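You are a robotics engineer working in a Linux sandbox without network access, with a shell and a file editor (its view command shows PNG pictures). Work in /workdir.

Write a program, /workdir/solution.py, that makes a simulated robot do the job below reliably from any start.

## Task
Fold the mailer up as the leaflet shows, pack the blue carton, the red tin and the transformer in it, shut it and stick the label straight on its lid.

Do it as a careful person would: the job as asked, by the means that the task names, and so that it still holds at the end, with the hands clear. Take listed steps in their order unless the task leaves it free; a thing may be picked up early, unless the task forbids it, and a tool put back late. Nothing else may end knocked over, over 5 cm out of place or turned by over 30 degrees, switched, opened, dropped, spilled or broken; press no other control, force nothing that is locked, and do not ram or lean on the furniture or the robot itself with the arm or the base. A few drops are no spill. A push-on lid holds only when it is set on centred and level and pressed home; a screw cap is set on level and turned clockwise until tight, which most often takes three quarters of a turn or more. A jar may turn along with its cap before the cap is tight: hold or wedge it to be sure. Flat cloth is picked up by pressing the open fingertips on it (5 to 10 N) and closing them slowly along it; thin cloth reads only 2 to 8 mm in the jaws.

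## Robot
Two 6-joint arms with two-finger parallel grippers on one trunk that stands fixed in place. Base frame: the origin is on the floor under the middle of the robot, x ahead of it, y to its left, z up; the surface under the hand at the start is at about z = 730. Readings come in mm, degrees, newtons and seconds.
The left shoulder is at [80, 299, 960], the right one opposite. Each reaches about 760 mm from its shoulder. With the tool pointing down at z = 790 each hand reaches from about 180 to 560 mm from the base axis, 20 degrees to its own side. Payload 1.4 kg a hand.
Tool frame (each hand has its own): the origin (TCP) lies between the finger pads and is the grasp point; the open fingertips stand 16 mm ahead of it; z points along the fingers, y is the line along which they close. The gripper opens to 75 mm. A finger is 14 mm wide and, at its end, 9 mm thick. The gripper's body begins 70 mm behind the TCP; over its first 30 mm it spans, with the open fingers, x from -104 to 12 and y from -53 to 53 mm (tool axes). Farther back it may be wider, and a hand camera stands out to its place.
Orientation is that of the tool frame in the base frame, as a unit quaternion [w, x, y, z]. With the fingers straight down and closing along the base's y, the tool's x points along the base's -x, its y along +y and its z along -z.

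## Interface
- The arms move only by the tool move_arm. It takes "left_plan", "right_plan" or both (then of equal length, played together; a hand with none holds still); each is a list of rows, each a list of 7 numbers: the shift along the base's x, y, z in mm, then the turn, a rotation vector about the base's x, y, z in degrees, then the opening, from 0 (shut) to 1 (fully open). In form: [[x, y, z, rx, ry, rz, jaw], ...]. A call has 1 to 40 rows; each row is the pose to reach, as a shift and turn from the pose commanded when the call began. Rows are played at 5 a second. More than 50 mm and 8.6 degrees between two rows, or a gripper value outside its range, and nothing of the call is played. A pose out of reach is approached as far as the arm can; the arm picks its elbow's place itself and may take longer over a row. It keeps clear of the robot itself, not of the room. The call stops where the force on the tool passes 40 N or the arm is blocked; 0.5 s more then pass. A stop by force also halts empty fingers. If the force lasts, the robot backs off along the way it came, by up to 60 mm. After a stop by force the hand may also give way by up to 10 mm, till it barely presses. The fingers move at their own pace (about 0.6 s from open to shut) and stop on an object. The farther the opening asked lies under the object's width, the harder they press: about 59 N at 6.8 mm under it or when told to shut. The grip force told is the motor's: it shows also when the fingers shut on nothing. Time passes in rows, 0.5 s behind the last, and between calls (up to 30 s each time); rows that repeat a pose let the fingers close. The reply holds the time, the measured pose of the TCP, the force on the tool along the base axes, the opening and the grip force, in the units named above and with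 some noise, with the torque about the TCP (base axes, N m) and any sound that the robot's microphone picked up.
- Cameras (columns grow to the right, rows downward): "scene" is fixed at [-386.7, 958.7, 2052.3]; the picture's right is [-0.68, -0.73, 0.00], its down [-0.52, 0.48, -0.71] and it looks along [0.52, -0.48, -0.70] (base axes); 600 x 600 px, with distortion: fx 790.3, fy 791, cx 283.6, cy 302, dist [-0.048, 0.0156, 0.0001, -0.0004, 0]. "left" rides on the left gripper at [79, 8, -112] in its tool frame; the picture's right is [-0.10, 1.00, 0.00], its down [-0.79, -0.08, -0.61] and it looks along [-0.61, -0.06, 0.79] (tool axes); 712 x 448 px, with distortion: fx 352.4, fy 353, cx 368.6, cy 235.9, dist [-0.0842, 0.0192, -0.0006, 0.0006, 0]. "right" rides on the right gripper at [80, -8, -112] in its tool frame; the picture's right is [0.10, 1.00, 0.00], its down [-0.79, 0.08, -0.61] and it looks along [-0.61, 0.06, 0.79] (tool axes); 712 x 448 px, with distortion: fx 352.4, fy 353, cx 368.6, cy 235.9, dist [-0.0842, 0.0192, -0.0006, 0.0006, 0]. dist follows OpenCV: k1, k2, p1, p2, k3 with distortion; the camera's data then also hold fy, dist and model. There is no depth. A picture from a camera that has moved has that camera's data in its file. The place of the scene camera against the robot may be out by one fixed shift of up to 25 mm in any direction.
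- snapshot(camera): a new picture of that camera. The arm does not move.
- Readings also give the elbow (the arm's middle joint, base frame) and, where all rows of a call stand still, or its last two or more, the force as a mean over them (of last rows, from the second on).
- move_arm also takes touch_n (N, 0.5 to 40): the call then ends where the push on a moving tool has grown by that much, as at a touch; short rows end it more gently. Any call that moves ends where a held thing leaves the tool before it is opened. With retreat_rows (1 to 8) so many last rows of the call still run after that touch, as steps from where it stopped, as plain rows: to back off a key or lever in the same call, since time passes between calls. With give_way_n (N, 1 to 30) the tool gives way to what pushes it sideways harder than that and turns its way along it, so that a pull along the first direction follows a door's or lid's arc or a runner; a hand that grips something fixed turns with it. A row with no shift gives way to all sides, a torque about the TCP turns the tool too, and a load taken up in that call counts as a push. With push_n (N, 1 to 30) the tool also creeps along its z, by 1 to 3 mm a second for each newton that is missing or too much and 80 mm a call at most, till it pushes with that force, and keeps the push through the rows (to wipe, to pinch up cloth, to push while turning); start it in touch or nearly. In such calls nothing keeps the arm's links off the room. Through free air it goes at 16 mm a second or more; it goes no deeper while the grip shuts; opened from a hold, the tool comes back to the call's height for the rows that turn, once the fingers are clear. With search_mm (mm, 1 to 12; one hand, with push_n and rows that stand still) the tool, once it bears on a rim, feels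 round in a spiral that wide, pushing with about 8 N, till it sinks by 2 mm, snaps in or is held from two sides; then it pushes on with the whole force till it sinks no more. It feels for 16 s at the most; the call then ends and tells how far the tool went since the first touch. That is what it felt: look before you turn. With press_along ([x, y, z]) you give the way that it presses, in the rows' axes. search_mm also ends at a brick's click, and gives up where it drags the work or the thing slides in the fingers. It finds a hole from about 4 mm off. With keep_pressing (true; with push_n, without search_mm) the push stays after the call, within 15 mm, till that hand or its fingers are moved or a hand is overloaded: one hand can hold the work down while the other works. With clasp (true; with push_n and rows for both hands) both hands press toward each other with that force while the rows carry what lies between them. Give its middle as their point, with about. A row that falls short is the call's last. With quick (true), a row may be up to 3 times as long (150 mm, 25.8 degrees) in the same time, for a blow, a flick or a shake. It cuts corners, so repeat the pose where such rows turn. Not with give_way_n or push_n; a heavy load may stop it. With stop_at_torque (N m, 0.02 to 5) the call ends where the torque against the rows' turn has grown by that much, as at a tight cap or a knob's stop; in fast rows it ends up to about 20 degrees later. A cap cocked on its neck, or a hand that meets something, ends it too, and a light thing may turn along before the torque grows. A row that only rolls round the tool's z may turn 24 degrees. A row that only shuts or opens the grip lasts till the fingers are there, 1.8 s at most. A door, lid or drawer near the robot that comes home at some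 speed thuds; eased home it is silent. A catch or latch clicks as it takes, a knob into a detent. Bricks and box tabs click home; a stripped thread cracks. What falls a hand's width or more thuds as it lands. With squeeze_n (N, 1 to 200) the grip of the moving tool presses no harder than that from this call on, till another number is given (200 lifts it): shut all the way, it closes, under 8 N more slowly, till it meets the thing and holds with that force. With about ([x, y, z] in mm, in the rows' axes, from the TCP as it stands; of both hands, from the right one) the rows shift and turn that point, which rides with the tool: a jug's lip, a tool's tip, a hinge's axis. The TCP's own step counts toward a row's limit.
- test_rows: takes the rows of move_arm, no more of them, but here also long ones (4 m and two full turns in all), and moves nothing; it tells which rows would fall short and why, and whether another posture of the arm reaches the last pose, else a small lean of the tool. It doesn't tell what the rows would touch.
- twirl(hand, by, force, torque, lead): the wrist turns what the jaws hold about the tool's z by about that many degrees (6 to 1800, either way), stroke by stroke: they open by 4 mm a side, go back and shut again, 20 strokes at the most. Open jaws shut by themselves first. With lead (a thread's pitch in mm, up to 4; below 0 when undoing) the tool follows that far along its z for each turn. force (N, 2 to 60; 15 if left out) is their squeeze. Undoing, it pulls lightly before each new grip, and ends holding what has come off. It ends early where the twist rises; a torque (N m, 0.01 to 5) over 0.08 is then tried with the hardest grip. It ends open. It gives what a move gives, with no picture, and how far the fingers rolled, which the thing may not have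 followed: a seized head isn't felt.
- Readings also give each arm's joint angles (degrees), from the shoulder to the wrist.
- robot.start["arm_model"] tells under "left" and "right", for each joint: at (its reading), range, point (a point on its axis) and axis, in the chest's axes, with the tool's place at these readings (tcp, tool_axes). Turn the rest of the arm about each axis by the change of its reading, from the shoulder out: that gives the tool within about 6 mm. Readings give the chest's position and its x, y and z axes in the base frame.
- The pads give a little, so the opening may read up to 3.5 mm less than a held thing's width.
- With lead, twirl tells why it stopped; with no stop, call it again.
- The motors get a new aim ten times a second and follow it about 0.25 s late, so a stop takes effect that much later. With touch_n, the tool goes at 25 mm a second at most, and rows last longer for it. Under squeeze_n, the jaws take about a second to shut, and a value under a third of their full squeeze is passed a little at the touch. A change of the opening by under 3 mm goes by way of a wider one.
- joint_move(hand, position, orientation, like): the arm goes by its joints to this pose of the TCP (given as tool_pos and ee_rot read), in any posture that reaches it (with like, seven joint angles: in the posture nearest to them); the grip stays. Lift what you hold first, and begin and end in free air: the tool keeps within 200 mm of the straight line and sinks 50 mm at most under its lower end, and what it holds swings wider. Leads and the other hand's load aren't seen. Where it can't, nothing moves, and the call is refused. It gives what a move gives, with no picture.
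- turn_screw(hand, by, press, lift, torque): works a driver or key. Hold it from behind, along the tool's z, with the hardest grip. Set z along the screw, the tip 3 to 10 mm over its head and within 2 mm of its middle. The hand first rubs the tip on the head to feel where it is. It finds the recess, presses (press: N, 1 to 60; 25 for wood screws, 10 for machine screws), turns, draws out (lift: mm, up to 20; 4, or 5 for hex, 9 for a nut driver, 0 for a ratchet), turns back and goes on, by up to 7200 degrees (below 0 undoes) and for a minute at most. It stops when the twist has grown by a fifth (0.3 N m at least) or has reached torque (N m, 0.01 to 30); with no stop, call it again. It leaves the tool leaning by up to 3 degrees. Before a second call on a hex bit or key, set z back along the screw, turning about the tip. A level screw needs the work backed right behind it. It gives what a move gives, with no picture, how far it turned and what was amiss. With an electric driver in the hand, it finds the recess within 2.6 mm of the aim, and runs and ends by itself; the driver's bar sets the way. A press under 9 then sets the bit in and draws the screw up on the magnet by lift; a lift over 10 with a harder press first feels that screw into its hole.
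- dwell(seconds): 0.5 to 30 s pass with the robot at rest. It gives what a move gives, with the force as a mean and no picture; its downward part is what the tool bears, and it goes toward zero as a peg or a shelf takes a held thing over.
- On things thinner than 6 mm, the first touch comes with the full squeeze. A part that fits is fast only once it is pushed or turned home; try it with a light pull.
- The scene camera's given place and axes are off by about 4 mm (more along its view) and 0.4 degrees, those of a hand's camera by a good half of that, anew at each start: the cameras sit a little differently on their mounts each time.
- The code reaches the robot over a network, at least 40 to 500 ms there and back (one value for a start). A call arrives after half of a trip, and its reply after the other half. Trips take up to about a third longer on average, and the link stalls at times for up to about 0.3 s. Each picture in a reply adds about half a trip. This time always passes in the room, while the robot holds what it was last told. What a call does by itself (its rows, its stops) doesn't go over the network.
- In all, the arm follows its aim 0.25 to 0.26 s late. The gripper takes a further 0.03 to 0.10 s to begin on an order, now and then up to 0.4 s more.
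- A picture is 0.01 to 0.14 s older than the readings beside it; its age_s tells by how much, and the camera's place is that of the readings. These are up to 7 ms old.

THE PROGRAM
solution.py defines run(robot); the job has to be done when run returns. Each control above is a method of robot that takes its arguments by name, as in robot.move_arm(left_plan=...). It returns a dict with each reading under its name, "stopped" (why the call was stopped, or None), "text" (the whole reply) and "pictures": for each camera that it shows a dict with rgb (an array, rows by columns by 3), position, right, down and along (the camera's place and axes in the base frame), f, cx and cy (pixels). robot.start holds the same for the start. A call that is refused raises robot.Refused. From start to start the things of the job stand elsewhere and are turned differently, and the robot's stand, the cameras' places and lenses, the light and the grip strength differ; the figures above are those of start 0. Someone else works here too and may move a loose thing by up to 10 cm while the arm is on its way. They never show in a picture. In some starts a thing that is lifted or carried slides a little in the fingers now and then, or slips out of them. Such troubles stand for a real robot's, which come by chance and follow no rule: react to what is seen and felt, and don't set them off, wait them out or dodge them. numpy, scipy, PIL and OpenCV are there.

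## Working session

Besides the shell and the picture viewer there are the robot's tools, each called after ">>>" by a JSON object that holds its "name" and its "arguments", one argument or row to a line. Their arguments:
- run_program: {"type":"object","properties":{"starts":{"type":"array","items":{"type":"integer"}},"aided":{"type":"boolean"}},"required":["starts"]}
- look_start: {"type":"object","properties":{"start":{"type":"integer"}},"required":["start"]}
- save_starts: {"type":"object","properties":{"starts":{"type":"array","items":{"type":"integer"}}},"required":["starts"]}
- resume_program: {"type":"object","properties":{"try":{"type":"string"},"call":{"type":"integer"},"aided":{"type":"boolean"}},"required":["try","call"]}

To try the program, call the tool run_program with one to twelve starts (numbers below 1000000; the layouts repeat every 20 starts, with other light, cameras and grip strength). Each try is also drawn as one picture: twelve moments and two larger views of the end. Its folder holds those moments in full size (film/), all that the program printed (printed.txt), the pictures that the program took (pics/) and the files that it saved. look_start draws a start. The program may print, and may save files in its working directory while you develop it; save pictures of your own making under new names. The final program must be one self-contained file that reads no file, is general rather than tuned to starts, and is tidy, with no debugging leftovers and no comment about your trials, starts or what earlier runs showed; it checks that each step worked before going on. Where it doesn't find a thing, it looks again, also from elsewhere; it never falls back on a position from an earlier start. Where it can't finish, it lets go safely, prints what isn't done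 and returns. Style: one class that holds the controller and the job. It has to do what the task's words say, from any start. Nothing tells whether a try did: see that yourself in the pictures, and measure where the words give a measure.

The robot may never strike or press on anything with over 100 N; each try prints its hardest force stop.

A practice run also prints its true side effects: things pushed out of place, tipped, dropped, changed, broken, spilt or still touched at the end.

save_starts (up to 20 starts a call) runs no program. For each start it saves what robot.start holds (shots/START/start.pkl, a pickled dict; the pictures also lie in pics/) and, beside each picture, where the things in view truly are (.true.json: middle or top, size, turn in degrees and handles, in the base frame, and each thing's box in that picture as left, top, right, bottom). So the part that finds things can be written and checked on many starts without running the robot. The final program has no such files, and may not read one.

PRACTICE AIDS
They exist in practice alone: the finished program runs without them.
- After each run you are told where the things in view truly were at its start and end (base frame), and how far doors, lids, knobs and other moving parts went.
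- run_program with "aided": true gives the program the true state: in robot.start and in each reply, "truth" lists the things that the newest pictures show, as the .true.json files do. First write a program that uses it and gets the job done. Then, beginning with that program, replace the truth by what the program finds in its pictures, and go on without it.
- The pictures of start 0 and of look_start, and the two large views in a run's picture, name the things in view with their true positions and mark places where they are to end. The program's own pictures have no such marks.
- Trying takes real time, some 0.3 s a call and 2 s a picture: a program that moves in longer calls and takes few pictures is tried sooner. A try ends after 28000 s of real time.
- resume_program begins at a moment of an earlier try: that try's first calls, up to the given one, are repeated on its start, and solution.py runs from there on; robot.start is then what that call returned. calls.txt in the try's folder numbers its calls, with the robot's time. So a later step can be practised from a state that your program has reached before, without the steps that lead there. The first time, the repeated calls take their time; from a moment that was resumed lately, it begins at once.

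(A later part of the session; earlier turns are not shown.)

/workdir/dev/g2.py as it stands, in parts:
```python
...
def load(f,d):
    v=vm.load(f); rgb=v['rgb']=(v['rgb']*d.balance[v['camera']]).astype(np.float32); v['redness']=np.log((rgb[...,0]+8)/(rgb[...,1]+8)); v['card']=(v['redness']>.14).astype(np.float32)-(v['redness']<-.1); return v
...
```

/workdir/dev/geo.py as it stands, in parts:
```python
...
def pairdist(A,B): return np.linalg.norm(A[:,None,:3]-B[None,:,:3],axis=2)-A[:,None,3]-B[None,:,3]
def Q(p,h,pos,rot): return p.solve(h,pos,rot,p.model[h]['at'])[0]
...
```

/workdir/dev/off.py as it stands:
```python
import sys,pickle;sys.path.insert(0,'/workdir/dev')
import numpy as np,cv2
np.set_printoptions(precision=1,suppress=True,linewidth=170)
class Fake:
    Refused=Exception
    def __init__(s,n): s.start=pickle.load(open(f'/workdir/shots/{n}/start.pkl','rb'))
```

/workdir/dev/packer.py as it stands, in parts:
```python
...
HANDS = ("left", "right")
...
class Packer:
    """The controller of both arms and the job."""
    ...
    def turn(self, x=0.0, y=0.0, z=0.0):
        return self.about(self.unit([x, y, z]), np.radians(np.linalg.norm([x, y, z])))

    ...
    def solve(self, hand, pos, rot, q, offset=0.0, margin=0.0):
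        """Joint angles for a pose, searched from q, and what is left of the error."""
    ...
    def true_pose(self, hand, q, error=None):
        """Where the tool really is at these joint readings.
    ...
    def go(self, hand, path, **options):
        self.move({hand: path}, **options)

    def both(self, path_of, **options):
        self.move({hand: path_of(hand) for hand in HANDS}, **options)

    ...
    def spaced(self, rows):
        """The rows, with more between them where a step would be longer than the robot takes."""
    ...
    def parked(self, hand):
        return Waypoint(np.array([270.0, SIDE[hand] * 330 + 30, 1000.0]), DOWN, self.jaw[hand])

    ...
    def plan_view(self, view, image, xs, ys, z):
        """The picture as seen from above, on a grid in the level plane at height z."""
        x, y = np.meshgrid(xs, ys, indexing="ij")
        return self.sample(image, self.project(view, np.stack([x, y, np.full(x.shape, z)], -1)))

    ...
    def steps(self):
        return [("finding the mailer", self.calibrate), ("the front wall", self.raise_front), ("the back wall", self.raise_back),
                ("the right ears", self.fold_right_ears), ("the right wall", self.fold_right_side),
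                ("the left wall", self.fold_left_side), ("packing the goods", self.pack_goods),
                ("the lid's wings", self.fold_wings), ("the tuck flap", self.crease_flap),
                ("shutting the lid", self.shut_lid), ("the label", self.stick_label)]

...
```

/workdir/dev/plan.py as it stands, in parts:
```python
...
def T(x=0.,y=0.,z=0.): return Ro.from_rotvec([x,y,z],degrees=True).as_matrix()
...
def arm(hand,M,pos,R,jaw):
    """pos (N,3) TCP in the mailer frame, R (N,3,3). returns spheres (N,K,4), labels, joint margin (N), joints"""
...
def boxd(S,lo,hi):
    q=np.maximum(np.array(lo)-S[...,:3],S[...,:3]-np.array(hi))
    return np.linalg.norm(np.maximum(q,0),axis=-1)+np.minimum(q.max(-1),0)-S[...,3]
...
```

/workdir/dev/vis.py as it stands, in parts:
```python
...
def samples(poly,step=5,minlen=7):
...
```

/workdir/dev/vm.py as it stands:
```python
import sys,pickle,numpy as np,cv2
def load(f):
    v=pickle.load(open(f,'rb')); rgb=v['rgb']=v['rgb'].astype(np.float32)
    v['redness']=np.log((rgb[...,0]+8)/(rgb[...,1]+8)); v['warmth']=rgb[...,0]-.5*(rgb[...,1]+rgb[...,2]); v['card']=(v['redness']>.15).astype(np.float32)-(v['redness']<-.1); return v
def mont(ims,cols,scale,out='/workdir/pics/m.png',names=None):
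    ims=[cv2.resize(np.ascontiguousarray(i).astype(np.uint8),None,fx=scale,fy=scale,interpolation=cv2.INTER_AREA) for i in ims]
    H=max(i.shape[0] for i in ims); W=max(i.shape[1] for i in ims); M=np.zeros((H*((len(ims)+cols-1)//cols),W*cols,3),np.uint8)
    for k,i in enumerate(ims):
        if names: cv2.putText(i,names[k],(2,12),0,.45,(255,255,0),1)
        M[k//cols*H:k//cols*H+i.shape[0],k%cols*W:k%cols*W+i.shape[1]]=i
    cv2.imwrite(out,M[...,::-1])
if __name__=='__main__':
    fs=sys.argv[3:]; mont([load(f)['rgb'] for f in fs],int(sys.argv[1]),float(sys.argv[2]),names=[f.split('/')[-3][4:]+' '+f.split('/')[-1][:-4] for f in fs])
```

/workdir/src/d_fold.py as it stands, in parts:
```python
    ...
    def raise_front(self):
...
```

View /workdir/runs/089_start6/film.png

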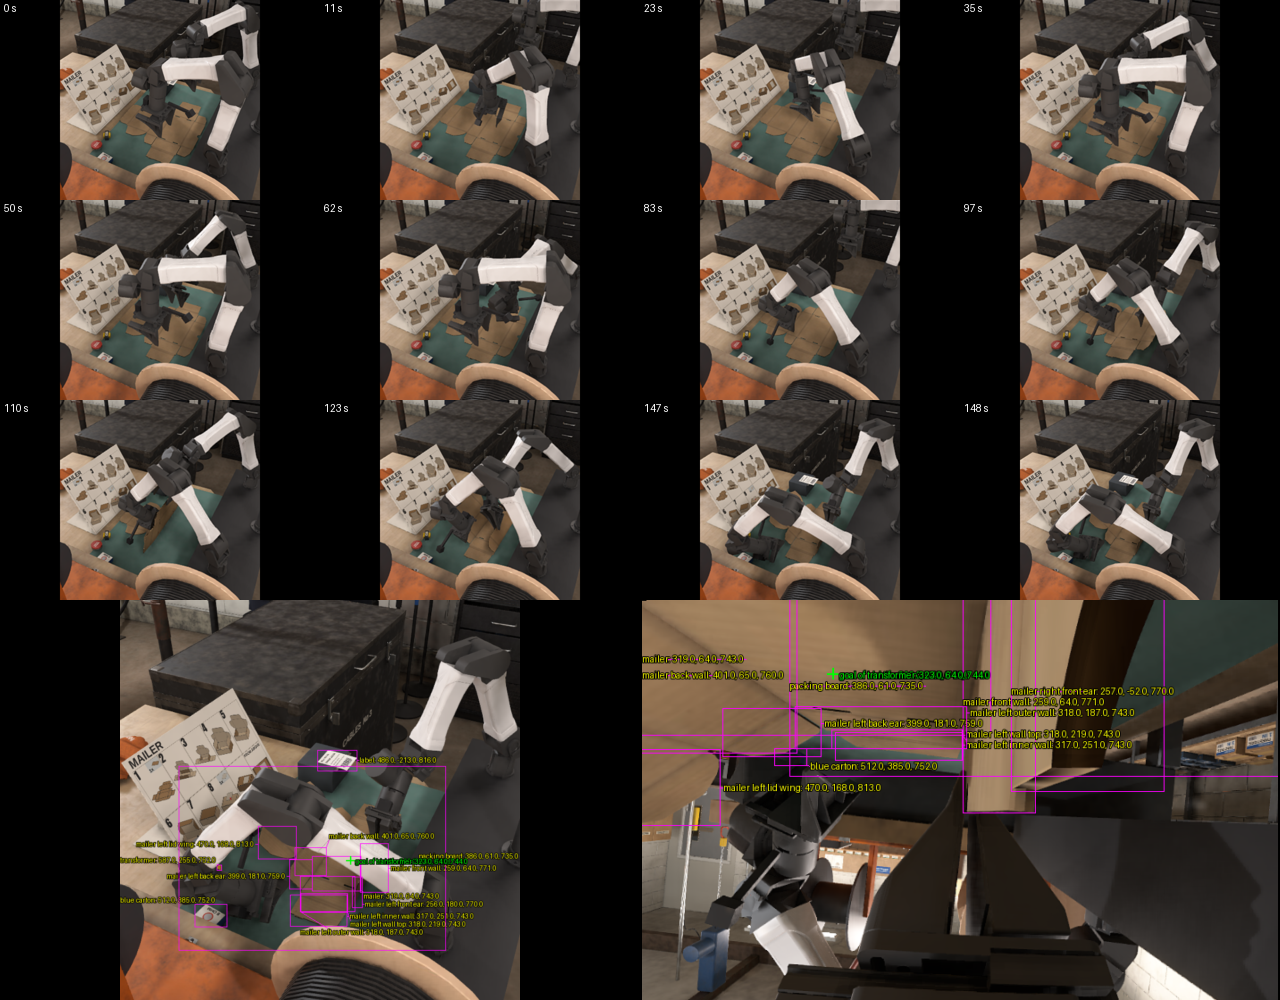

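```bash
cd /workdir; cat dev/geo.py; sed -n 70,217p dev/plan.py | head -90; ls runs | head -100 | tr '\n' ' '
```

```text
import sys,pickle;sys.path.insert(0,'/workdir/dev')
from off import *
from core import *
T=Packer.turn
c=lambda a:np.cos(np.radians(a)); s=lambda a:np.sin(np.radians(a))
def tool_spheres(jaw):
    S=[]
    for sg in(-1,1):
        y=sg*37.5*jaw
        for z,x0,th in((12,-7,7.5),(5,-13,8),(-3,-21,10),(-13,-31,13),(-25,-43,16),(-38,-55,19),(-52,-85,23)):
            r=th/2
            for x in np.linspace(x0+r,7-r,int((7-x0)/th)+1): S.append((x,y+sg*r,z,r))
    n=len(S)
    for x in np.linspace(-89,-3,5):
        for y in np.linspace(-38,38,4): S.append((x,y,-80,16))
    for z in(-110,-130): S.append((-44,0,z,33))
    S+= [(88,0,-127,19),(60,0,-115,8),(35,0,-105,8),(10,0,-100,10)]
    return np.array(S),n
def spheres(p,h,q,jaw=0.):
    pos,rot,P,A=p.chain(h,q)
    S,n=tool_spheres(jaw); out=[np.c_[pos+S[:,:3]@rot.T,S[:,3]]]; lab=['finger']*n+['body']*20+['wrist']*2+['cam']*4
    def add(a,b,r,k,name):
        out.append(np.c_[np.linspace(a,b,k),np.full(k,r)]); lab.extend([name]*k)
    W=pos+rot@np.array([-44,0,-166.]); u=p.unit(P[4]-W)
    add(W+15*rot[:,2],W-5*rot[:,2],32,2,'wrist')
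    add(W+45*u,W+80*u,31,3,'motor')
    add(W+60*u,P[3]+10*u,28,3,'link4')
    add(P[3]-12*A[3],P[3]+12*A[3],34,2,'j5')
    add(P[3],P[2],30,8,'fore')
    return np.vstack(out),lab
def boxdist(S,lo,hi):
    q=np.maximum(lo-S[:,:3],S[:,:3]-hi)
    return np.linalg.norm(np.maximum(q,0),axis=1)+np.minimum(q.max(1),0)-S[:,3]
def pairdist(A,B): return np.linalg.norm(A[:,None,:3]-B[None,:,:3],axis=2)-A[:,None,3]-B[None,:,3]
def Q(p,h,pos,rot): return p.solve(h,pos,rot,p.model[h]['at'])[0]
if __name__=='__main__':
    p=Packer(Fake(9)); D=pickle.load(open('/workdir/runs/016_start9/samples.pkl','rb'))
    one=[d for d in D if 'right' not in d]
    SS=[spheres(p,'left',Q(p,'left',*d['left'])) for d in one]
    bad=np.array([("robot's body" in d['text']) and 'no clear' in d['text'] for d in one]); ok=np.array(['every row' in d['text'] for d in one])
    print(bad.sum(),ok.sum(),len(one))
    res=[]
    for x in range(120,180,5):
      for z0 in range(800,880,10):
        for z1 in range(870,930,10):
          dd=np.array([boxdist(S,np.array([-150,-450,z0]),np.array([x,450,z1])).min() for S,_ in SS])
          for m in range(0,30,4): res.append((((dd<m)&ok).sum()+((dd>=m)&bad).sum(),x,z0,z1,m))
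    res.sort(); print(res[:12])
    _,x,z0,z1,m=res[0]
    for (S,l),b,o in zip(SS,bad,ok):
        dd=boxdist(S,np.array([-150,-450,z0]),np.array([x,450,z1]))
        if (b and dd.min()>m) or (o and dd.min()<m): print('bad' if b else 'ok',l[dd.argmin()],round(dd.min()),end='; ')
    print()
    two=[d for d in D if 'right' in d]; R=[]
    for d in two:
        A,la=spheres(p,'left',Q(p,'left',*d['left']));B,lb=spheres(p,'right',Q(p,'right',*d['right']))
        M=pairdist(A,B);i,j=np.unravel_index(M.argmin(),M.shape)
        if 'every' in d['text'] or 'other arm' in d['text']: R.append((M.min(),'every' in d['text'],la[i],lb[j]))
    for lo in range(-20,70,5):
        r=[x for x in R if lo<=x[0]<lo+5]; print(lo,len(r),sum(x[1] for x in r),[x[2]+'-'+x[3] for x in r if not x[1]][:6] if lo>=15 else '')
    N=U(E[:,::-1]*[1,-1]); N*=np.sign(np.sum((V-V.mean(0))*N,1))[:,None]
    d=(P[...,:2]@N.T-np.sum(V*N,1)).max(-1); z=abs(P[...,2]-1.3)-1.3
    if side is not None: z=np.where((side!=0)&(z<25),side*(P[...,2]-1.3)-1.3,z)
    return np.hypot(np.maximum(d,0),np.maximum(z,0))+np.minimum(np.maximum(d,z),0)-S[...,3]
SHIFT=np.zeros(2)
def clear(hand,pt,R,A,jaw=0.,local=(0,0,16),work=(),lay=LAY,other=None,goods=False):
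    """dict of clearances (N,) for orientations R with tool point `local` at pt. work: panels the fingers may touch"""
    R=np.asarray(R).reshape(-1,3,3); pos=np.array(pt,float)-R@np.array(local,float); fr=frames(A); out={}
    def put(k,v): out[k]=np.minimum(out.get(k,999),v)
    for i,M in enumerate(lay):
        M=M+SHIFT; S,L,m,J=arm(hand,M,pos,R,jaw); put('joint',m*1.5); S0=S; SR=S+[*SHIFT,0,0]
        tip=np.char.startswith(L,'tip'); fin=np.char.startswith(L,'fin')
        sel=np.ones(len(L),bool) if i==0 else np.isin(L,['motor','link4','j5','fore'])
        put('shelf',boxd(S,[-500,-900,49],[165-M[0],900,134]).min(1)+5)
        put('feeder',np.minimum(boxd(SR[:,sel],[146,-335,0],[266,-215,75]),boxd(SR[:,sel],[123,-310,73],[213,-240,77])).min(1))
        put('bench',np.minimum(boxd(SR[:,sel],[-500,378,-50],[325,900,138]),boxd(SR[:,sel],[-400,490,0],[300,900,450])).min(1)-4)
        put('leaflet',((300-SR[:,sel,0])*c(35)+(S[:,sel,2]+11)*s(35)-S[:,sel,3]).min(1))
        put('board',(S[...,2]-S[...,3])[:,~tip&~fin].min(1)); put('boardf',(S[...,2]-S[...,3])[:,fin].min(1)+8)
        if goods and i==0: put('goods',np.minimum(boxd(SR,[-5,232,0],[320,400,23]),boxd(SR,[95,160,0],[320,400,23])).min(1)+2)
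        for k in PAN:
            if i==0:
                mine=(tip|fin)&(np.char.endswith(L,'-+'[int(local[1]>0)]) if jaw>.2 else True)
                d=paneld(S,k,fr,mine*work[k] if k in work else None)
                d=d+np.where(tip,14 if k in work or abs(fr[k][0][2,2])>.999 else 6,np.where(fin,7,0))
            else: d=paneld(S[:,sel],k,fr)
            put(k,d.min(1))
        if other is not None:
            oh,op,oR,oj=other; B=arm(oh,M,np.array([op],float)-oR@[0,0,16.],oR[None],oj)[0][0]
            d2=(S[...,:3]**2).sum(-1)[...,None]+(B[:,:3]**2).sum(-1)-2*S[...,:3]@B[:,:3].T
            put('arm',(np.sqrt(np.maximum(d2,0))-S[...,3:]-B[:,3]).min((1,2))-10)
    return out
def worst(o,i=0,n=3): return ' '.join('%s %.0f'%(k,v) for v,k in sorted((v[i],k) for k,v in o.items())[:n])
def search(hand,path,leans=range(0,66,10),towards=range(0,360,20),yaws=range(-140,141,20),top=6,keep=None,**kw):
    G=[(a,b,y) for a in leans for b in (towards if a else [0]) for y in yaws]
    if keep: G=[g for g in G if keep(ori(*g))]
    R=np.array([ori(*g) for g in G]); tot={}
    for st in path:
        k2=dict(kw); k2.update(st[2] if len(st)>2 else {})
        for k,v in clear(hand,st[0],R,st[1],**k2).items(): tot[k]=np.minimum(tot.get(k,999),v)
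    sc=np.min(list(tot.values()),0)
    for i in np.argsort(-sc)[:top]: print('  ',G[i],worst(tot,i))
if __name__=='__main__':
    import sys; sys.path.insert(0,'/workdir/dev')
    from geo import Packer,Fake,Q
    p=Packer(Fake(9))
    for h,g in(('left',(40,100,-30)),('right',(30,250,60))):
        R=ori(*g); pos=np.array([10,20,30.])
        print(arm(h,(324,65),pos[None],R[None],0)[3],np.degrees(Q(p,h,pos+[324,65,741],R)))

from scipy.spatial.transform import Slerp
def mixR(keys,a):
    xs=sorted(keys); return Slerp(xs,Ro.from_matrix([ori(*keys[x]) for x in xs]))(np.clip(a,xs[0],xs[-1])).as_matrix()
def dp(hand,steps,leans=range(0,81,10),towards=range(0,360,15),yaws=range(-135,136,15),cap=18,turn=.25,keep=None,**kw):
    """steps: [(tag,pt,A,opts)]; best orientation sequence"""
    G=[(a,b,y) for a in leans for b in (towards if a else [0]) for y in yaws]
    if keep: G=[g for g in G if keep(g)]
    R=np.array([ori(*g) for g in G]); Q=Ro.from_matrix(R).as_quat(); cand=[]
    for st in steps:
        k2=dict(kw); k2.update(st[3] if len(st)>3 else {})
        o=clear(hand,st[1],R,st[2],**k2); sc=np.min(list(o.values()),0); i=np.argsort(-sc)[:400]
        cand.append((i,np.maximum(cap-sc[i],0)**2/8,o))
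    cost=cand[0][1]; back=[]
    for (i0,_,_),(i1,c1,_) in zip(cand,cand[1:]):
        ang=np.degrees(2*np.arccos(np.clip(abs(Q[i0]@Q[i1].T),0,1))); tot=cost[:,None]+turn*ang+.004*ang**2
        back.append(tot.argmin(0)); cost=tot.min(0)+c1
    j=[cost.argmin()]
    for b in back[::-1]: j.append(b[j[-1]])
    for st,(i,_,o),k in zip(steps,cand,j[::-1]): print('  ',st[0],G[i[k]],worst(o,i[k]))
def earpt(e,A,psi,r=42,ss=22,n=8):
    g=1 if e[2]=='L' else -1; sx=-1 if e[1]=='F' else 1
    return on(e,{**A,e:psi},(sx*(59+ss),g*(90+r),-n))
def rollpose(g,o,phi,fwd=16,x0=0,u=None,gap=0):
    """pose of the rolling hand: returns point, R, jaw, local, angles"""
    k='L' if g>0 else 'R'; A={'o'+k:o,'t'+k:phi/2,'i'+k:phi/2}; tot=o+phi
    u=np.interp(tot,[90,135,240,270],[57,47,45,38]) if u is None else u
    lam=np.interp(tot,[0,45,115,165,200,240,270],[2,15,30,35,17,5,0])
    R=T(y=-fwd)@T(x=-g*lam)@DOWN
    tip=on('i'+k,A,(x0,g*(158.5+u),-4.5))
    w=np.interp(tot,[110,150],[0,1])*np.clip(((94.3+gap-g*tip[1])-3.75*c(lam)+np.interp(tot,[150,175],[12,0]))/c(lam),0,75)
    return tip,R,w/75,(0,-g*(w/2+3.75),12),A
ROLL=[(3,2),(8,5),(16,10),(28,18),(42,26),(56,35),(70,45),(78,55),(84,65),(88,75),(90,90),(90,110),(90,130),(90,150),(90,165),(90,180)]
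def earpose(e,A,psi,r=46,ss=15):
    g=1 if e[2]=='L' else -1; back=e[1]=='B'; sx=1 if back else -1
    pitch=np.interp(psi,[30,80,150],[8,0,-20 if g>0 else -14]) if back else np.interp(psi,[30,90],[-10,-4])
    R=T(y=pitch)@(ori(26,90,np.interp(psi,[40,130],[88,70])) if g>0 else ori(51,270,90))
    w=np.interp(psi,[55,90],[30,0])
    return earpt(e,A,psi,r=np.interp(psi,[30,90],[r,r-3]),ss=ss,n=4.5),R,w/75,(5 if g>0 else -4,-sx*(w/2+3.75),14)
def rots(P):
    """(N,3) rows of pitch (about y, + = top toward +x), lean (about x, + = top toward +y), yaw"""
    P=np.atleast_2d(P); return Ro.from_euler('YXZ',P*[1,-1,1],degrees=True).as_matrix()@DOWN
002_start1 003_start9 004_start9 005_start4 005_start9 006_start9 007_start9 008_start9 009_start9 010_start9 011_start9 012_start9 013_start9 014_start9 015_start9 016_start9 017_start9 018_start9 019_start3 020_start3 021_start3 022_start3 023_start3 024_start3 025_start9 026_start9 027_start9 028_start9 029_start9 030_start9 031_start9 032_start9 033_start9 034_start9 035_start9 036_start9 037_start9 038_start9 039_start9 040_start9 041_start9 042_start9 043_start9 044_start9 045_start9 046_start9 047_start9 048_start9 049_start9 050_start9 051_start9 052_start9 053_start9 054_start9 055_start9 056_start9 057_start9 058_start9 059_start9 060_start9 061_start9 062_start9 063_start9 064_start9 065_start9 066_start9 067_start9 068_start9 069_start9 070_start9 071_start9 072_start9 073_start9 074_start9 075_start9 076_start9 077_start9 078_start9 079_start9 080_start9 081_start9 082_start9 083_start9 084_start9 085_start9 086_start9 087_start9 088_start0 088_start11 088_start13 088_start18 088_start2 088_start5 089_start0 089_start13 089_start3 089_start5 089_start6 089_start9 
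```

```bash
cd /workdir; ls runs/088_start5 runs/089_start5; python3 - <<'E'
import pickle,glob,numpy as np
np.set_printoptions(precision=1,suppress=True,linewidth=200)
for f in sorted(glob.glob('runs/08[89]*/step1.pkl')):
    D=pickle.load(open(f,'rb'))
    print(f[5:16],D['offs'])
    for h in D['error']: print('   ',h[0],D['error'][h])
E
sed -n 55,66p runs/089_start6/calls.txt | cut -c1-200
```

```text
runs/088_start5:
calls.txt
film
film.png
log.txt
pics
printed.txt
solution.py
step1.pkl
views

runs/089_start5:
calls.txt
film
film.png
log.txt
pics
printed.txt
solution.py
step1.pkl
088_start0/ [7.5 2.7 0.3]
    l [-0.  -0.2  0.9 -3.6 -0.6 -2.5 -2.8  1.8  0.8  0.4 -0.2  0.   2.5  0.1 -0.4 -0.   0.1 -0.2 -0.4 -0.4 -3.4]
    r [-0.1 -0.3  0.2 -0.9 -0.3  2.6  2.8 -1.8 -5.2 -0.1  0.2 -0.1  1.3 -0.3 -1.7  0.2  0.2 -0.   0.  -0.2 -3.2]
088_start11 [3.7 1.6 0.4]
    l [-0.3  0.2  0.4 -0.5 -0.1 -0.5  3.1 -0.3 -2.   0.4 -0.4  0.2  0.3  0.2 -0.3  0.1 -0.4 -0.  -1.7 -1.1 -3.1]
    r [-0.2 -0.3  0.1 -1.7 -0.5  1.2 -3.1  0.3 -4.4 -0.4  0.  -0.1  0.3 -0.1  0.7 -0.   0.2 -0.1 -0.7  1.2 -5.6]
088_start13 [-8.9 -1.3 -0.1]
    l [-0.6 -0.2  0.7  1.5 -2.4  4.4  1.5  3.3 -1.9  0.2  0.2  0.3  1.7 -1.4 -0.7  0.2 -0.1  0.2 -0.6 -0.4 -3.7]
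    r [-0.5  0.4  0.4  1.9 -1.9  2.2 -1.5 -3.3 -2.9 -0.8 -0.5 -0.3  1.2  2.1  0.6  0.  -0.1 -0.1 -1.  -0.2 -4.3]
088_start18 [-9.3 -8.1 -0.7]
    l [-0.3  0.2  0.8 -0.2 -2.6  3.1 -2.3 -1.1 -1.2  0.4 -0.4  0.1  0.6  0.4 -0.2 -0.  -0.3 -0.2 -0.9 -0.8 -3.4]
    r [-0.3  0.3  0.4  4.1  1.8 -1.4  2.3  1.1 -5.3 -1.  -0.4 -0.2  2.  -1.7  1.  -0.3 -0.5 -0.1 -1.3 -0.5 -5.7]
088_start2/ [ 7.7 -3.  -0.3]
    l [  0.   -0.2  -0.4  -4.1  -0.3   1.4 -10.1  -0.3  -1.7   0.2  -0.   -0.    0.3   1.4   0.3   0.1  -0.2   0.   -0.8   0.1  -2.7]
    r [-0.3  0.2  0.2  0.8  0.5  2.3 10.2  0.3 -4.4 -0.6 -0.6 -0.1  0.8 -0.   0.6 -0.2 -0.2  0.1 -0.9 -0.7 -4.8]
088_start5/ [-12.1   1.7   0.2]
    l [-0.5 -0.1  0.7  2.  -1.9 -3.9 -0.2  0.5 -3.9  0.2 -0.2  0.3  2.   0.6 -1.3  0.2 -0.2  0.  -0.7 -0.4 -3.9]
    r [-0.5  0.2  1.   2.  -1.7  1.   0.2 -0.5 -4.9 -0.5 -0.4 -0.3  0.6 -0.1  0.3 -0.3 -0.1 -0.1 -0.8  0.5 -4.4]
089_start0/ [8.2 2.6 0.1]
    l [-0.1 -0.1  0.7 -3.4 -0.6 -2.8 -2.7  0.9  0.6  0.3 -0.2  0.1  2.7  0.2 -0.8 -0.1  0.1 -0.1 -1.1 -0.4 -2.7]
    r [-0.2 -0.2  0.2 -1.  -0.2  2.5  2.7 -0.9 -5.3 -0.   0.2 -0.1  2.1 -0.4 -1.9  0.2  0.1  0.  -0.5  0.5 -4.1]
089_start13 [-9.2 -1.3 -0.1]
    l [-0.6 -0.3  0.8  1.4 -2.5  4.3  1.4  3.3 -1.4  0.2  0.2  0.3  1.7 -1.3 -0.7  0.1 -0.1  0.2 -0.7 -0.6 -3.4]
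    r [-0.5  0.4  0.2  2.1 -2.   2.3 -1.4 -3.3 -4.8 -0.9 -0.6 -0.3  1.6  1.5  1.  -0.1 -0.2 -0.1 -0.9 -0.1 -5.3]
089_start3/ [-1.9  4.1  0.2]
    l [-0.1  0.   0.6 -0.1  0.7 -1.   0.1 -0.7 -2.2  0.3 -0.3  0.1  3.4  1.3 -0.9 -0.2 -0.   0.1 -0.8 -0.  -4.1]
    r [-0.1 -0.   0.1  0.1 -1.2  1.3 -0.1  0.7 -1.6 -0.7  0.1 -0.1  1.4 -2.  -1.1 -0.4 -0.  -0.2 -1.4 -0.9 -4.7]
089_start5/ [-12.1   1.9   0.3]
    l [-0.4 -0.3  0.7  2.  -1.9 -3.8 -0.   0.6 -4.1  0.4 -0.2  0.2  2.1  0.3 -1.5  0.2 -0.3 -0.  -0.5 -0.2 -3.4]
    r [-0.4  0.4  0.8  2.  -1.8  1.1 -0.  -0.6 -2.9 -0.6 -0.5 -0.2  0.7 -0.4  0.6 -0.4 -0.1 -0.2 -1.5 -0.  -3.8]
089_start6/ [12.3 -0.3  0.1]
    l [-0.1  0.2  0.8 -4.3  0.8 -2.5 -1.3 -4.5 -0.6  0.  -0.9  0.1  1.7 -1.4 -1.7  0.1  0.   0.  -1.5 -0.3 -2.7]
    r [-0.1 -0.1  0.4 -2.7  1.4  0.3  1.3  4.5 -2.2 -0.4 -0.3 -0.1 -2.6  1.   6.5 -0.3 -0.2 -0.   0.3 -0.2 -5.5]
089_start9/ [ 5.4 -0.3 -0.4]
    l [-0.3  0.1  0.7 -3.  -1.8 -3.8 -1.8 -1.2  1.   0.4 -0.3  0.2  1.1 -1.6  0.   0.1 -0.2 -0.  -1.1 -0.5 -3.3]
    r [-0.3 -0.2  0.4 -0.6  0.3  3.   1.8  1.2 -4.3 -0.5 -0.2 -0.2  0.5 -1.4 -1.4  0.  -0.2 -0.1 -1.1  0.6 -6.3]
55 116.6 s move_arm
56 120.4 s move_arm
57 123.0 s move_arm
58 131.7 s dwell
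59 134.9 s move_arm
60 136.6 s move_arm
61 137.7 s dwell
62 146.6 s move_arm
63 147.6 s move_arm
64 147.8 s snapshot
65 147.9 s snapshot
66 148.1 s snapshot
```

```bash
cd /workdir; cat > dev/dry.py <<'E'
"""dry run: a perfect robot with real calibration errors, checks reach and clearances of all rows"""
import sys,pickle,json,glob,os; sys.path.insert(0,'/workdir/dev')
from packer import *
import packer
np.set_printoptions(precision=1,suppress=True,linewidth=170)
class Fake:
    Refused=KeyError
    def __init__(s,n): s.start=pickle.load(open(f'/workdir/shots/{n}/start.pkl','rb'))
CAL={int(f.split('start')[1].split('/')[0]):f for f in sorted(glob.glob('/workdir/runs/*/step1.pkl')) if np.any(pickle.load(open(f,'rb'))['offs'])}
class Dry(Packer):
    def __init__(s,n,cal=None):
        super().__init__(Fake(n)); s.T={}; s.offs=np.zeros(3)
        for f in glob.glob(f'/workdir/shots/{n}/pics/*.true.json'):
            for t in json.load(open(f))['things']: s.T[t['name']]=t
        if cal is not None: D=pickle.load(open(CAL[cal],'rb')); s.error=D['error']; s.offs=D['offs']
        m=s.T['mailer']; s.box=np.array([*m['centre'][:2],m['yaw']+90.])+s.offs; s.home=s.box.copy(); s.state=dict(s.state); s.rows=[]; s.t=0
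        s.q={h:Packer.joints(s,h) for h in HANDS}
    def joints(s,h): return s.q[h]
    def calibrate(s): s.both(lambda h:[s.parked(h)]); s.rows=[]
    def check(s,*a): pass
    def wait(s,t): s.t+=t
    def look(s,c): return None
    def support(s,*a): return 1
    def fit_mailer(s,v,b,l): return s.box,s.folds,999
    def follow(s,h): pass
    def hold_down(s,h,*a,**k): s.state[h+'_wrist_force']=[0,0,22]; super().hold_down(h,*a,**k)
    def feel_board(s,h,f,o): s.go(h,[f(0)]); return 0
    def width(s,h): return 45
    def braced(s,h,q,push): return q
    def true_joints(s,h,pos,rot,q):
        q,m=super().true_joints(h,pos,rot,q); s.miss=max(getattr(s,'miss',0),m); return q,m
    def move(s,*a,**k): s.miss=0; super().move(*a,**k)
    def find_good(s,name): t=s.T[name]; return np.array(t['centre'])+[*s.offs[:2],0],t['yaw']
    def find_label(s): t=s.T['label']; y=t['yaw']+90; return np.array(t['centre'])+[*s.offs[:2],0]+s.turn(z=y)@[-45,0,0],y
    def play(s,rows,**o):
        f=sys._getframe(2)
        while f.f_code.co_name in('go','both','reach','move','settle','<lambda>'): f=f.f_back
        tag='%s:%d'%(f.f_code.co_name,f.f_lineno-f.f_code.co_firstlineno)
        rows=s.spaced(rows); s.t+=.2*len(rows)+.7
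        for r in rows:
            for h,w in r.items(): s.command[h]=w[:2]; s.jaw[h]=w.jaw; s.q[h]=s.solve(h,w.pos,w.rot,s.q[h])[0]
            s.rows.append((tag,list(r),{h:(*s.command[h],s.jaw[h]) for h in HANDS},s.box.copy(),dict(s.folds),s.miss,{h:s.q[h] for h in HANDS},{h:s.true_pose(h,s.q[h]) for h in HANDS}))
import plan
def spheres(d,h,which):
    M=d.home[:2]; o=np.array([*M,741.]); k=2 if which=='nom' else 7
    pos=np.array([r[k][h][0] for r in d.rows])-o; R=np.array([r[k][h][1] for r in d.rows]); jw=np.array([r[2][h][2] for r in d.rows])
    A,L,_,_=plan.arm(h,M,pos,R,0); B=plan.arm(h,M,pos,R,1)[0]
    return A+(B-A)*jw[:,None,None]/75,L
LIM=dict(joint=2.5,shelf=10,feeder=3,bench=3,leaflet=5,arm=8,miss=-3,board=3)
def audit(d,lim=LIM,self_by='nom'):
    M=d.home[:2]; S={}; out={}; rows=d.rows
    for h in HANDS:
        s_,L=spheres(d,h,'true'); n_=S[h]=spheres(d,h,'nom')[0] if self_by=='nom' else s_-[*d.offs[:2],0,0]; tip=np.char.startswith(L,'tip')|np.char.startswith(L,'fin')
        q=np.array([r[6][h] for r in rows]); lm=d.model[h]['range']
        m=lambda D:(D.min(1),L[D.argmin(1)]); nn=['']*len(rows)
        J=np.degrees(np.minimum(q-lm[:,0],lm[:,1]-q))
        out[h]=dict(joint=(J.min(1),J.argmin(1)),shelf=m(plan.boxd(n_,[-500,-900,49],[165-M[0],900,134])+5),
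          feeder=m(plan.boxd(s_,[146,-335,0],[266,-215,75])+99*tip),bench=m(np.minimum(plan.boxd(s_,[-500,378,-50],[325,900,138]),plan.boxd(s_,[-400,490,0],[300,900,450]))),
          leaflet=m(np.where(s_[...,1]<130,(300-s_[...,0])*plan.c(35)+(s_[...,2]+11)*plan.s(35)-s_[...,3],99)),board=m(s_[...,2]-s_[...,3]+99*tip),miss=(-np.array([r[5] for r in rows]),nn))
    v=[];l=[]
    for a,b in zip(S['left'],S['right']):
        D=np.linalg.norm(a[:,None,:3]-b[None,:,:3],axis=2)-a[:,None,3]-b[None,:,3]-10; i,j=np.unravel_index(D.argmin(),D.shape); v.append(D[i,j]); l.append(L[i]+'/'+L[j])
    out['left']['arm']=out['right']['arm']=(v,l); bad={}
    for i,r in enumerate(rows):
        for h in r[1]:
            for k,(v,l) in out[h].items():
                if v[i]<lim[k]: bad[r[0],h[0],k]=min(bad.get((r[0],h[0],k),(99,'')),(v[i],str(l[i])))
    return bad
def one(a):
    n,cal=a; d=Dry(n,cal); k0,k1=map(int,os.environ.get("K","0:99").split(':'))
    for k,(name,st) in enumerate(d.steps()[:k1]):
        if k==k0: d.rows=[]
        try: st()
        except Packer.Failed as e: print(n,name,e)
    lim={**LIM,**eval('dict(%s)'%os.environ.get('LIM',''))}
    return '%d'%n+('' if cal==n else 'c%s'%cal),d.t,audit(d,lim,os.environ.get('BY','nom'))
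if __name__=='__main__':
    from multiprocessing import Pool
    jobs=[tuple(map(int,a.split('c'))) if 'c' in a else (int(a),int(a) if int(a) in CAL else None) for a in sys.argv[1:]]
    res=Pool(2).map(one,jobs); allb={}
    for n,t,bad in res:
        for k,v in bad.items(): allb.setdefault(k,{}).setdefault(v[1],[]).append('%s:%.0f'%(n,v[0]))
    print('sim time %.0f'%res[0][1])
    for k,v in sorted(allb.items()): print(*k,' | '.join(l+' '+' '.join(x) for l,x in v.items()))
E
for by in nom true; do echo BY $by; BY=$by LIM="shelf=22,arm=22,board=12" K=0:3 python3 dev/dry.py 0 5 6 9 3 13; done
```

```text
BY nom
sim time 101
feel_board:0 r shelf fin+ 5:0 6:9 9:12
lift_floor:12 r arm fore/motor 0:9
lift_floor:12 r shelf fin+ 5:3 6:9 9:13
lift_floor:15 r shelf fin+ 5:0 6:9 9:12
lift_floor:16 r shelf fin+ 5:-2 6:7 9:10
lift_floor:17 r shelf fin+ 5:0 6:9 9:12
lift_floor:18 r arm body/tip+ 0:7 5:9 6:15 9:8 3:5 13:4
lift_floor:18 r shelf fin+ 5:6 6:14 9:17
lift_floor:20 r arm body/tip- 0:16 5:17 9:14 3:14 13:11
lift_floor:21 r arm body/tip- 0:17 5:22 9:16 3:16 13:14
locate:4 l joint 5 5:2
raise_back:13 l bench motor 5:1
raise_back:2 l joint 3 0:2
raise_back:2 l miss  0:-8
raise_front:4 l joint 3 0:2
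raise_front:4 l miss  0:-3
BY true
sim time 101
feel_board:0 r shelf fin+ 5:13 6:5 9:14
lift_floor:12 r arm fore/motor 0:14
lift_floor:12 r shelf fin+ 5:13 6:5 9:14
lift_floor:15 r shelf fin+ 5:13 6:5 9:14
lift_floor:16 r shelf fin+ 5:11 6:3 9:12
lift_floor:17 r shelf fin+ 5:13 6:5 9:14
lift_floor:18 r arm body/tip+ 0:8 5:8 6:8 9:8 3:8 13:8
lift_floor:18 r shelf fin+ 5:18 6:10 9:19
lift_floor:20 r arm body/tip- 0:19 5:19 6:19 9:19 3:19 13:19
lift_floor:21 r arm body/tip- 0:21 5:20 6:20 9:20 3:20 13:20
locate:4 l joint 5 5:2
raise_back:13 l bench motor 5:1
raise_back:2 l joint 3 0:2
raise_back:2 l miss  0:-8
raise_front:4 l joint 3 0:2
raise_front:4 l miss  0:-3
raise_front:5 r shelf body 6:19
```

```bash
cd /workdir; grep -rha -A1 "out of reach" runs/0[0-4]*/printed.txt runs/0[0-4]*/log.txt 2>/dev/null | cut -c1-420 | head -14; grep -n "reach\|stopped" dev/devkit.py | head -20; python3 - <<'E'
import json,glob,numpy as np
for n in range(20):
    T={}
    for f in glob.glob(f'/workdir/shots/{n}/pics/*.true.json'):
        for t in json.load(open(f))['things']: T[t['name']]=t
    if n==0: print(list(T))
    for k in T:
        if 'leaf' in k or 'feeder' in k:
            if n<3 or 'leaf' in k: print(n,k,np.subtract(T[k]['centre'],T['mailer']['centre']),{a:b for a,b in T[k].items() if a in('size','yaw','tilt')}, T['mailer']['yaw'])
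E
```

```text
right hand out of reach, approached as far as the arm can: row 1 (row 1: joint 4 at its end (1 is at the shoulder); short by 9.0 mm and 0.0 degrees)
right joints allow a turn about the tool's z of: [70.0, 0.0]
--
left hand out of reach, approached as far as the arm can: row 4 (row 4: joint 4 at its end (1 is at the shoulder); short by 12.0 mm and 1.0 degrees)
right_tool_pos: [305.3, -283.5, 942.2]
--
right hand out of reach, approached as far as the arm can: row 1 (row 1: the arm would meet the robot's body; short by 21.0 mm and 5.0 degrees)
right joints allow a turn about the tool's z of: [0.0, -20.0]
--
   ! 63.1 left hand out of reach, approached as far as the arm can: row 2 (row 2: the arm would meet the robot's body; short by 5.0 mm and 0.0 degrees)
z-16 t=63.1 M[324, 65, 742] y0 t0  l tip[-103.2  190.8   -2.3] lag[0. 0. 0.] F[ 1.9 -0.5 26.9] w0.0
   ! 70.0 left hand out of reach, approached as far as the arm can: row 2 (row 2: the arm would meet the robot's body; short by 5.0 mm and 0.0 degrees)
z5 t=70.0 M[324, 65, 742] y0 t0  l tip[-100.1  190.3   13.8] lag[0. 0. 0.] F[0.9 0.5 5. ] w0.0
   ! 71.0 left hand out of reach, approached as far as the arm can: row 2 (row 2: the arm would meet the robot's body; short by 6.0 mm and 1.0 degrees)
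15:                if extra: print('   ! #%d' % s.n, ' | '.join(extra).replace('hand out of reach, approached as far as the arm can','SHORT').replace('; the commanded pose is now the measured one','')[:200])
36:        if 0: print('   !', self.state['clock'], ' | '.join(extra).replace('hand out of reach, approached as far as the arm can','SHORT')[:200])
['mailer', 'blue carton', 'mailer inside', 'red tin', 'transformer', 'label', 'mailer left front ear', 'mailer right front ear', 'mailer right wall top', 'mailer left outer wall', 'mailer right inner wall', 'mailer front wall', 'mailer right outer wall', 'mailer left wall top', 'mailer left inner wall', 'mailer left back ear']
```

```bash
cd /workdir; cat > /tmp/lf.py <<'E'
import sys; sys.path.insert(0,'/workdir/dev')
from dry import *
import vm
ims=[]
for n in (5,18,0):
    d=Dry(n,n); V=[vm.load(f) for f in sorted(glob.glob('/workdir/runs/088_start%d/views/*.pkl'%n))]
    b=V[0]['home']; xs=np.arange(150,400,1.)+b[0]; ys=np.arange(-330,300,1.)+b[1]
    best=sorted(V,key=lambda v:-np.count_nonzero(d.plan_view(v,np.ones((448,712),np.float32),xs[120:180],ys[200:450],730)))[:1]
    for v in best:
        im=d.plan_view(v,v['rgb'],xs,ys,730)[::-1,::-1].copy()
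        for x in (300,320,340): im[249-(x-150),::6]=(255,0,0)
        ims.append(im)
vm.mont(ims,2,1.)
E
python3 /tmp/lf.py
```

```text
(no output)
```

View /workdir/pics/m.png

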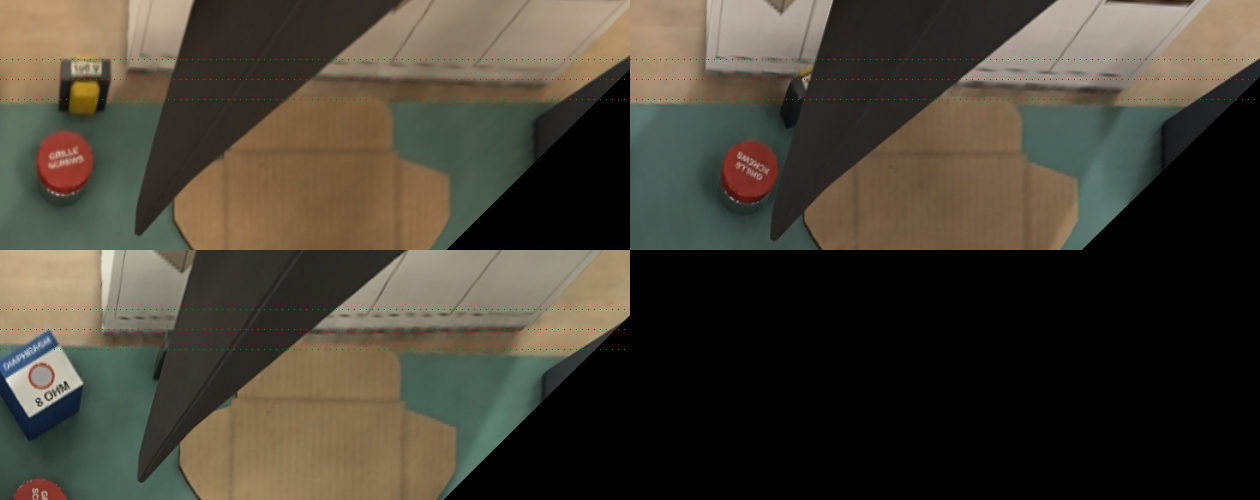

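```bash
cd /workdir; cat > /tmp/a1.py <<'E'
import sys; sys.path.insert(0,'/workdir/dev')
from dry import *
for n,c in ((0,0),(0,6),(0,13),(5,5),(13,13)):
    d=Dry(n,c); d.calibrate(); d.raise_front(); (A,L),(B,_)=spheres(d,'left','nom'),spheres(d,'right','nom'); big=~(np.char.startswith(L,'tip')|np.char.startswith(L,'fin'))
    out={}
    for r,a,b in zip(d.rows,A,B):
        a=a[big];b=b[big]; D=np.linalg.norm(a[:,None,:3]-b[None,:,:3],axis=2)-a[:,None,3]-b[None,:,3]-10; i,j=np.unravel_index(D.argmin(),D.shape)
        if D[i,j]<30: out.setdefault((r[0],L[big][i]+'/'+L[big][j]),[]).append(int(D[i,j]))
    print(n,c,out)
E
python3 /tmp/a1.py; python3 - <<'E'
import sys; sys.path.insert(0,'/workdir/dev')
from geo import *
p=Packer(Fake(9)); D=pickle.load(open('/workdir/runs/016_start9/samples.pkl','rb'))
two=[d for d in D if 'right' in d]; R=[]
for d in two:
    A,la=spheres(p,'left',Q(p,'left',*d['left']));B,lb=spheres(p,'right',Q(p,'right',*d['right']))
    M=pairdist(A,B);i,j=np.unravel_index(M.argmin(),M.shape)
    if 'every' in d['text'] or 'other arm' in d['text']: R.append((M.min()-10,'every' in d['text'],la[i],lb[j]))
print(len(two))
for lo in range(-10,40,5):
    r=[x for x in R if lo<=x[0]<lo+5]; print(lo,'bad',[x[2]+'-'+x[3] for x in r if not x[1]][:8],'ok',[x[2]+'-'+x[3] for x in r if x[1]][:8])
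E
```

```text
0 0 {('lift_floor:12', 'fore/motor'): [27, 9, 18], ('lift_floor:15', 'fore/motor'): [26, 26], ('lift_floor:18', 'fore/motor'): [26, 13, 16, 28], ('lift_floor:18', 'fore/body'): [29, 28, 28]}
0 6 {('lift_floor:12', 'fore/motor'): [19, 26], ('lift_floor:18', 'fore/motor'): [24, 28]}
0 13 {('lift_floor:12', 'fore/motor'): [20, 3, 14], ('lift_floor:15', 'fore/motor'): [27, 22, 22], ('lift_floor:18', 'fore/motor'): [22, 8, 9, 20], ('lift_floor:18', 'fore/body'): [23, 24, 20, 18, 17, 14], ('lift_floor:20', 'fore/body'): [22, 29, 26]}
5 5 {}
13 13 {('lift_floor:12', 'fore/motor'): [29]}
700
-10 bad ['motor-j5', 'body-body', 'motor-cam', 'j5-motor'] ok ['motor-motor', 'cam-body', 'body-body', 'cam-motor', 'cam-body', 'wrist-cam', 'body-cam', 'body-body']
-5 bad ['cam-body', 'body-body', 'motor-body', 'motor-wrist', 'body-body', 'motor-motor'] ok ['body-motor', 'body-body', 'body-body', 'cam-body', 'body-cam', 'motor-motor', 'j5-motor', 'body-body']
0 bad ['motor-motor', 'wrist-motor'] ok ['motor-cam', 'body-motor', 'cam-body', 'cam-wrist', 'body-finger', 'finger-body', 'motor-motor', 'body-body']
5 bad ['finger-body', 'link4-motor', 'body-motor'] ok ['cam-cam', 'motor-cam', 'body-finger', 'motor-motor', 'body-body', 'cam-body', 'body-body', 'body-body']
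10 bad ['j5-cam', 'wrist-body', 'fore-j5'] ok ['cam-cam', 'cam-body', 'finger-body', 'motor-motor', 'body-body', 'cam-wrist', 'body-body', 'body-cam']
15 bad ['body-finger'] ok ['body-body', 'wrist-cam', 'motor-j5', 'body-body', 'body-body', 'motor-body', 'body-body', 'cam-cam']
20 bad [] ok ['cam-body', 'body-body', 'body-body', 'body-motor', 'cam-body', 'body-cam', 'cam-cam', 'cam-cam']
25 bad [] ok ['body-motor', 'body-motor', 'cam-body', 'cam-cam', 'cam-cam', 'body-motor', 'cam-body', 'body-body']
30 bad ['motor-cam'] ok ['body-body', 'cam-body', 'cam-body', 'body-body', 'finger-body', 'body-body', 'motor-body', 'cam-wrist']
35 bad ['motor-body'] ok ['cam-motor', 'body-body', 'cam-motor', 'motor-body', 'cam-body', 'cam-cam', 'finger-finger', 'body-body']
```

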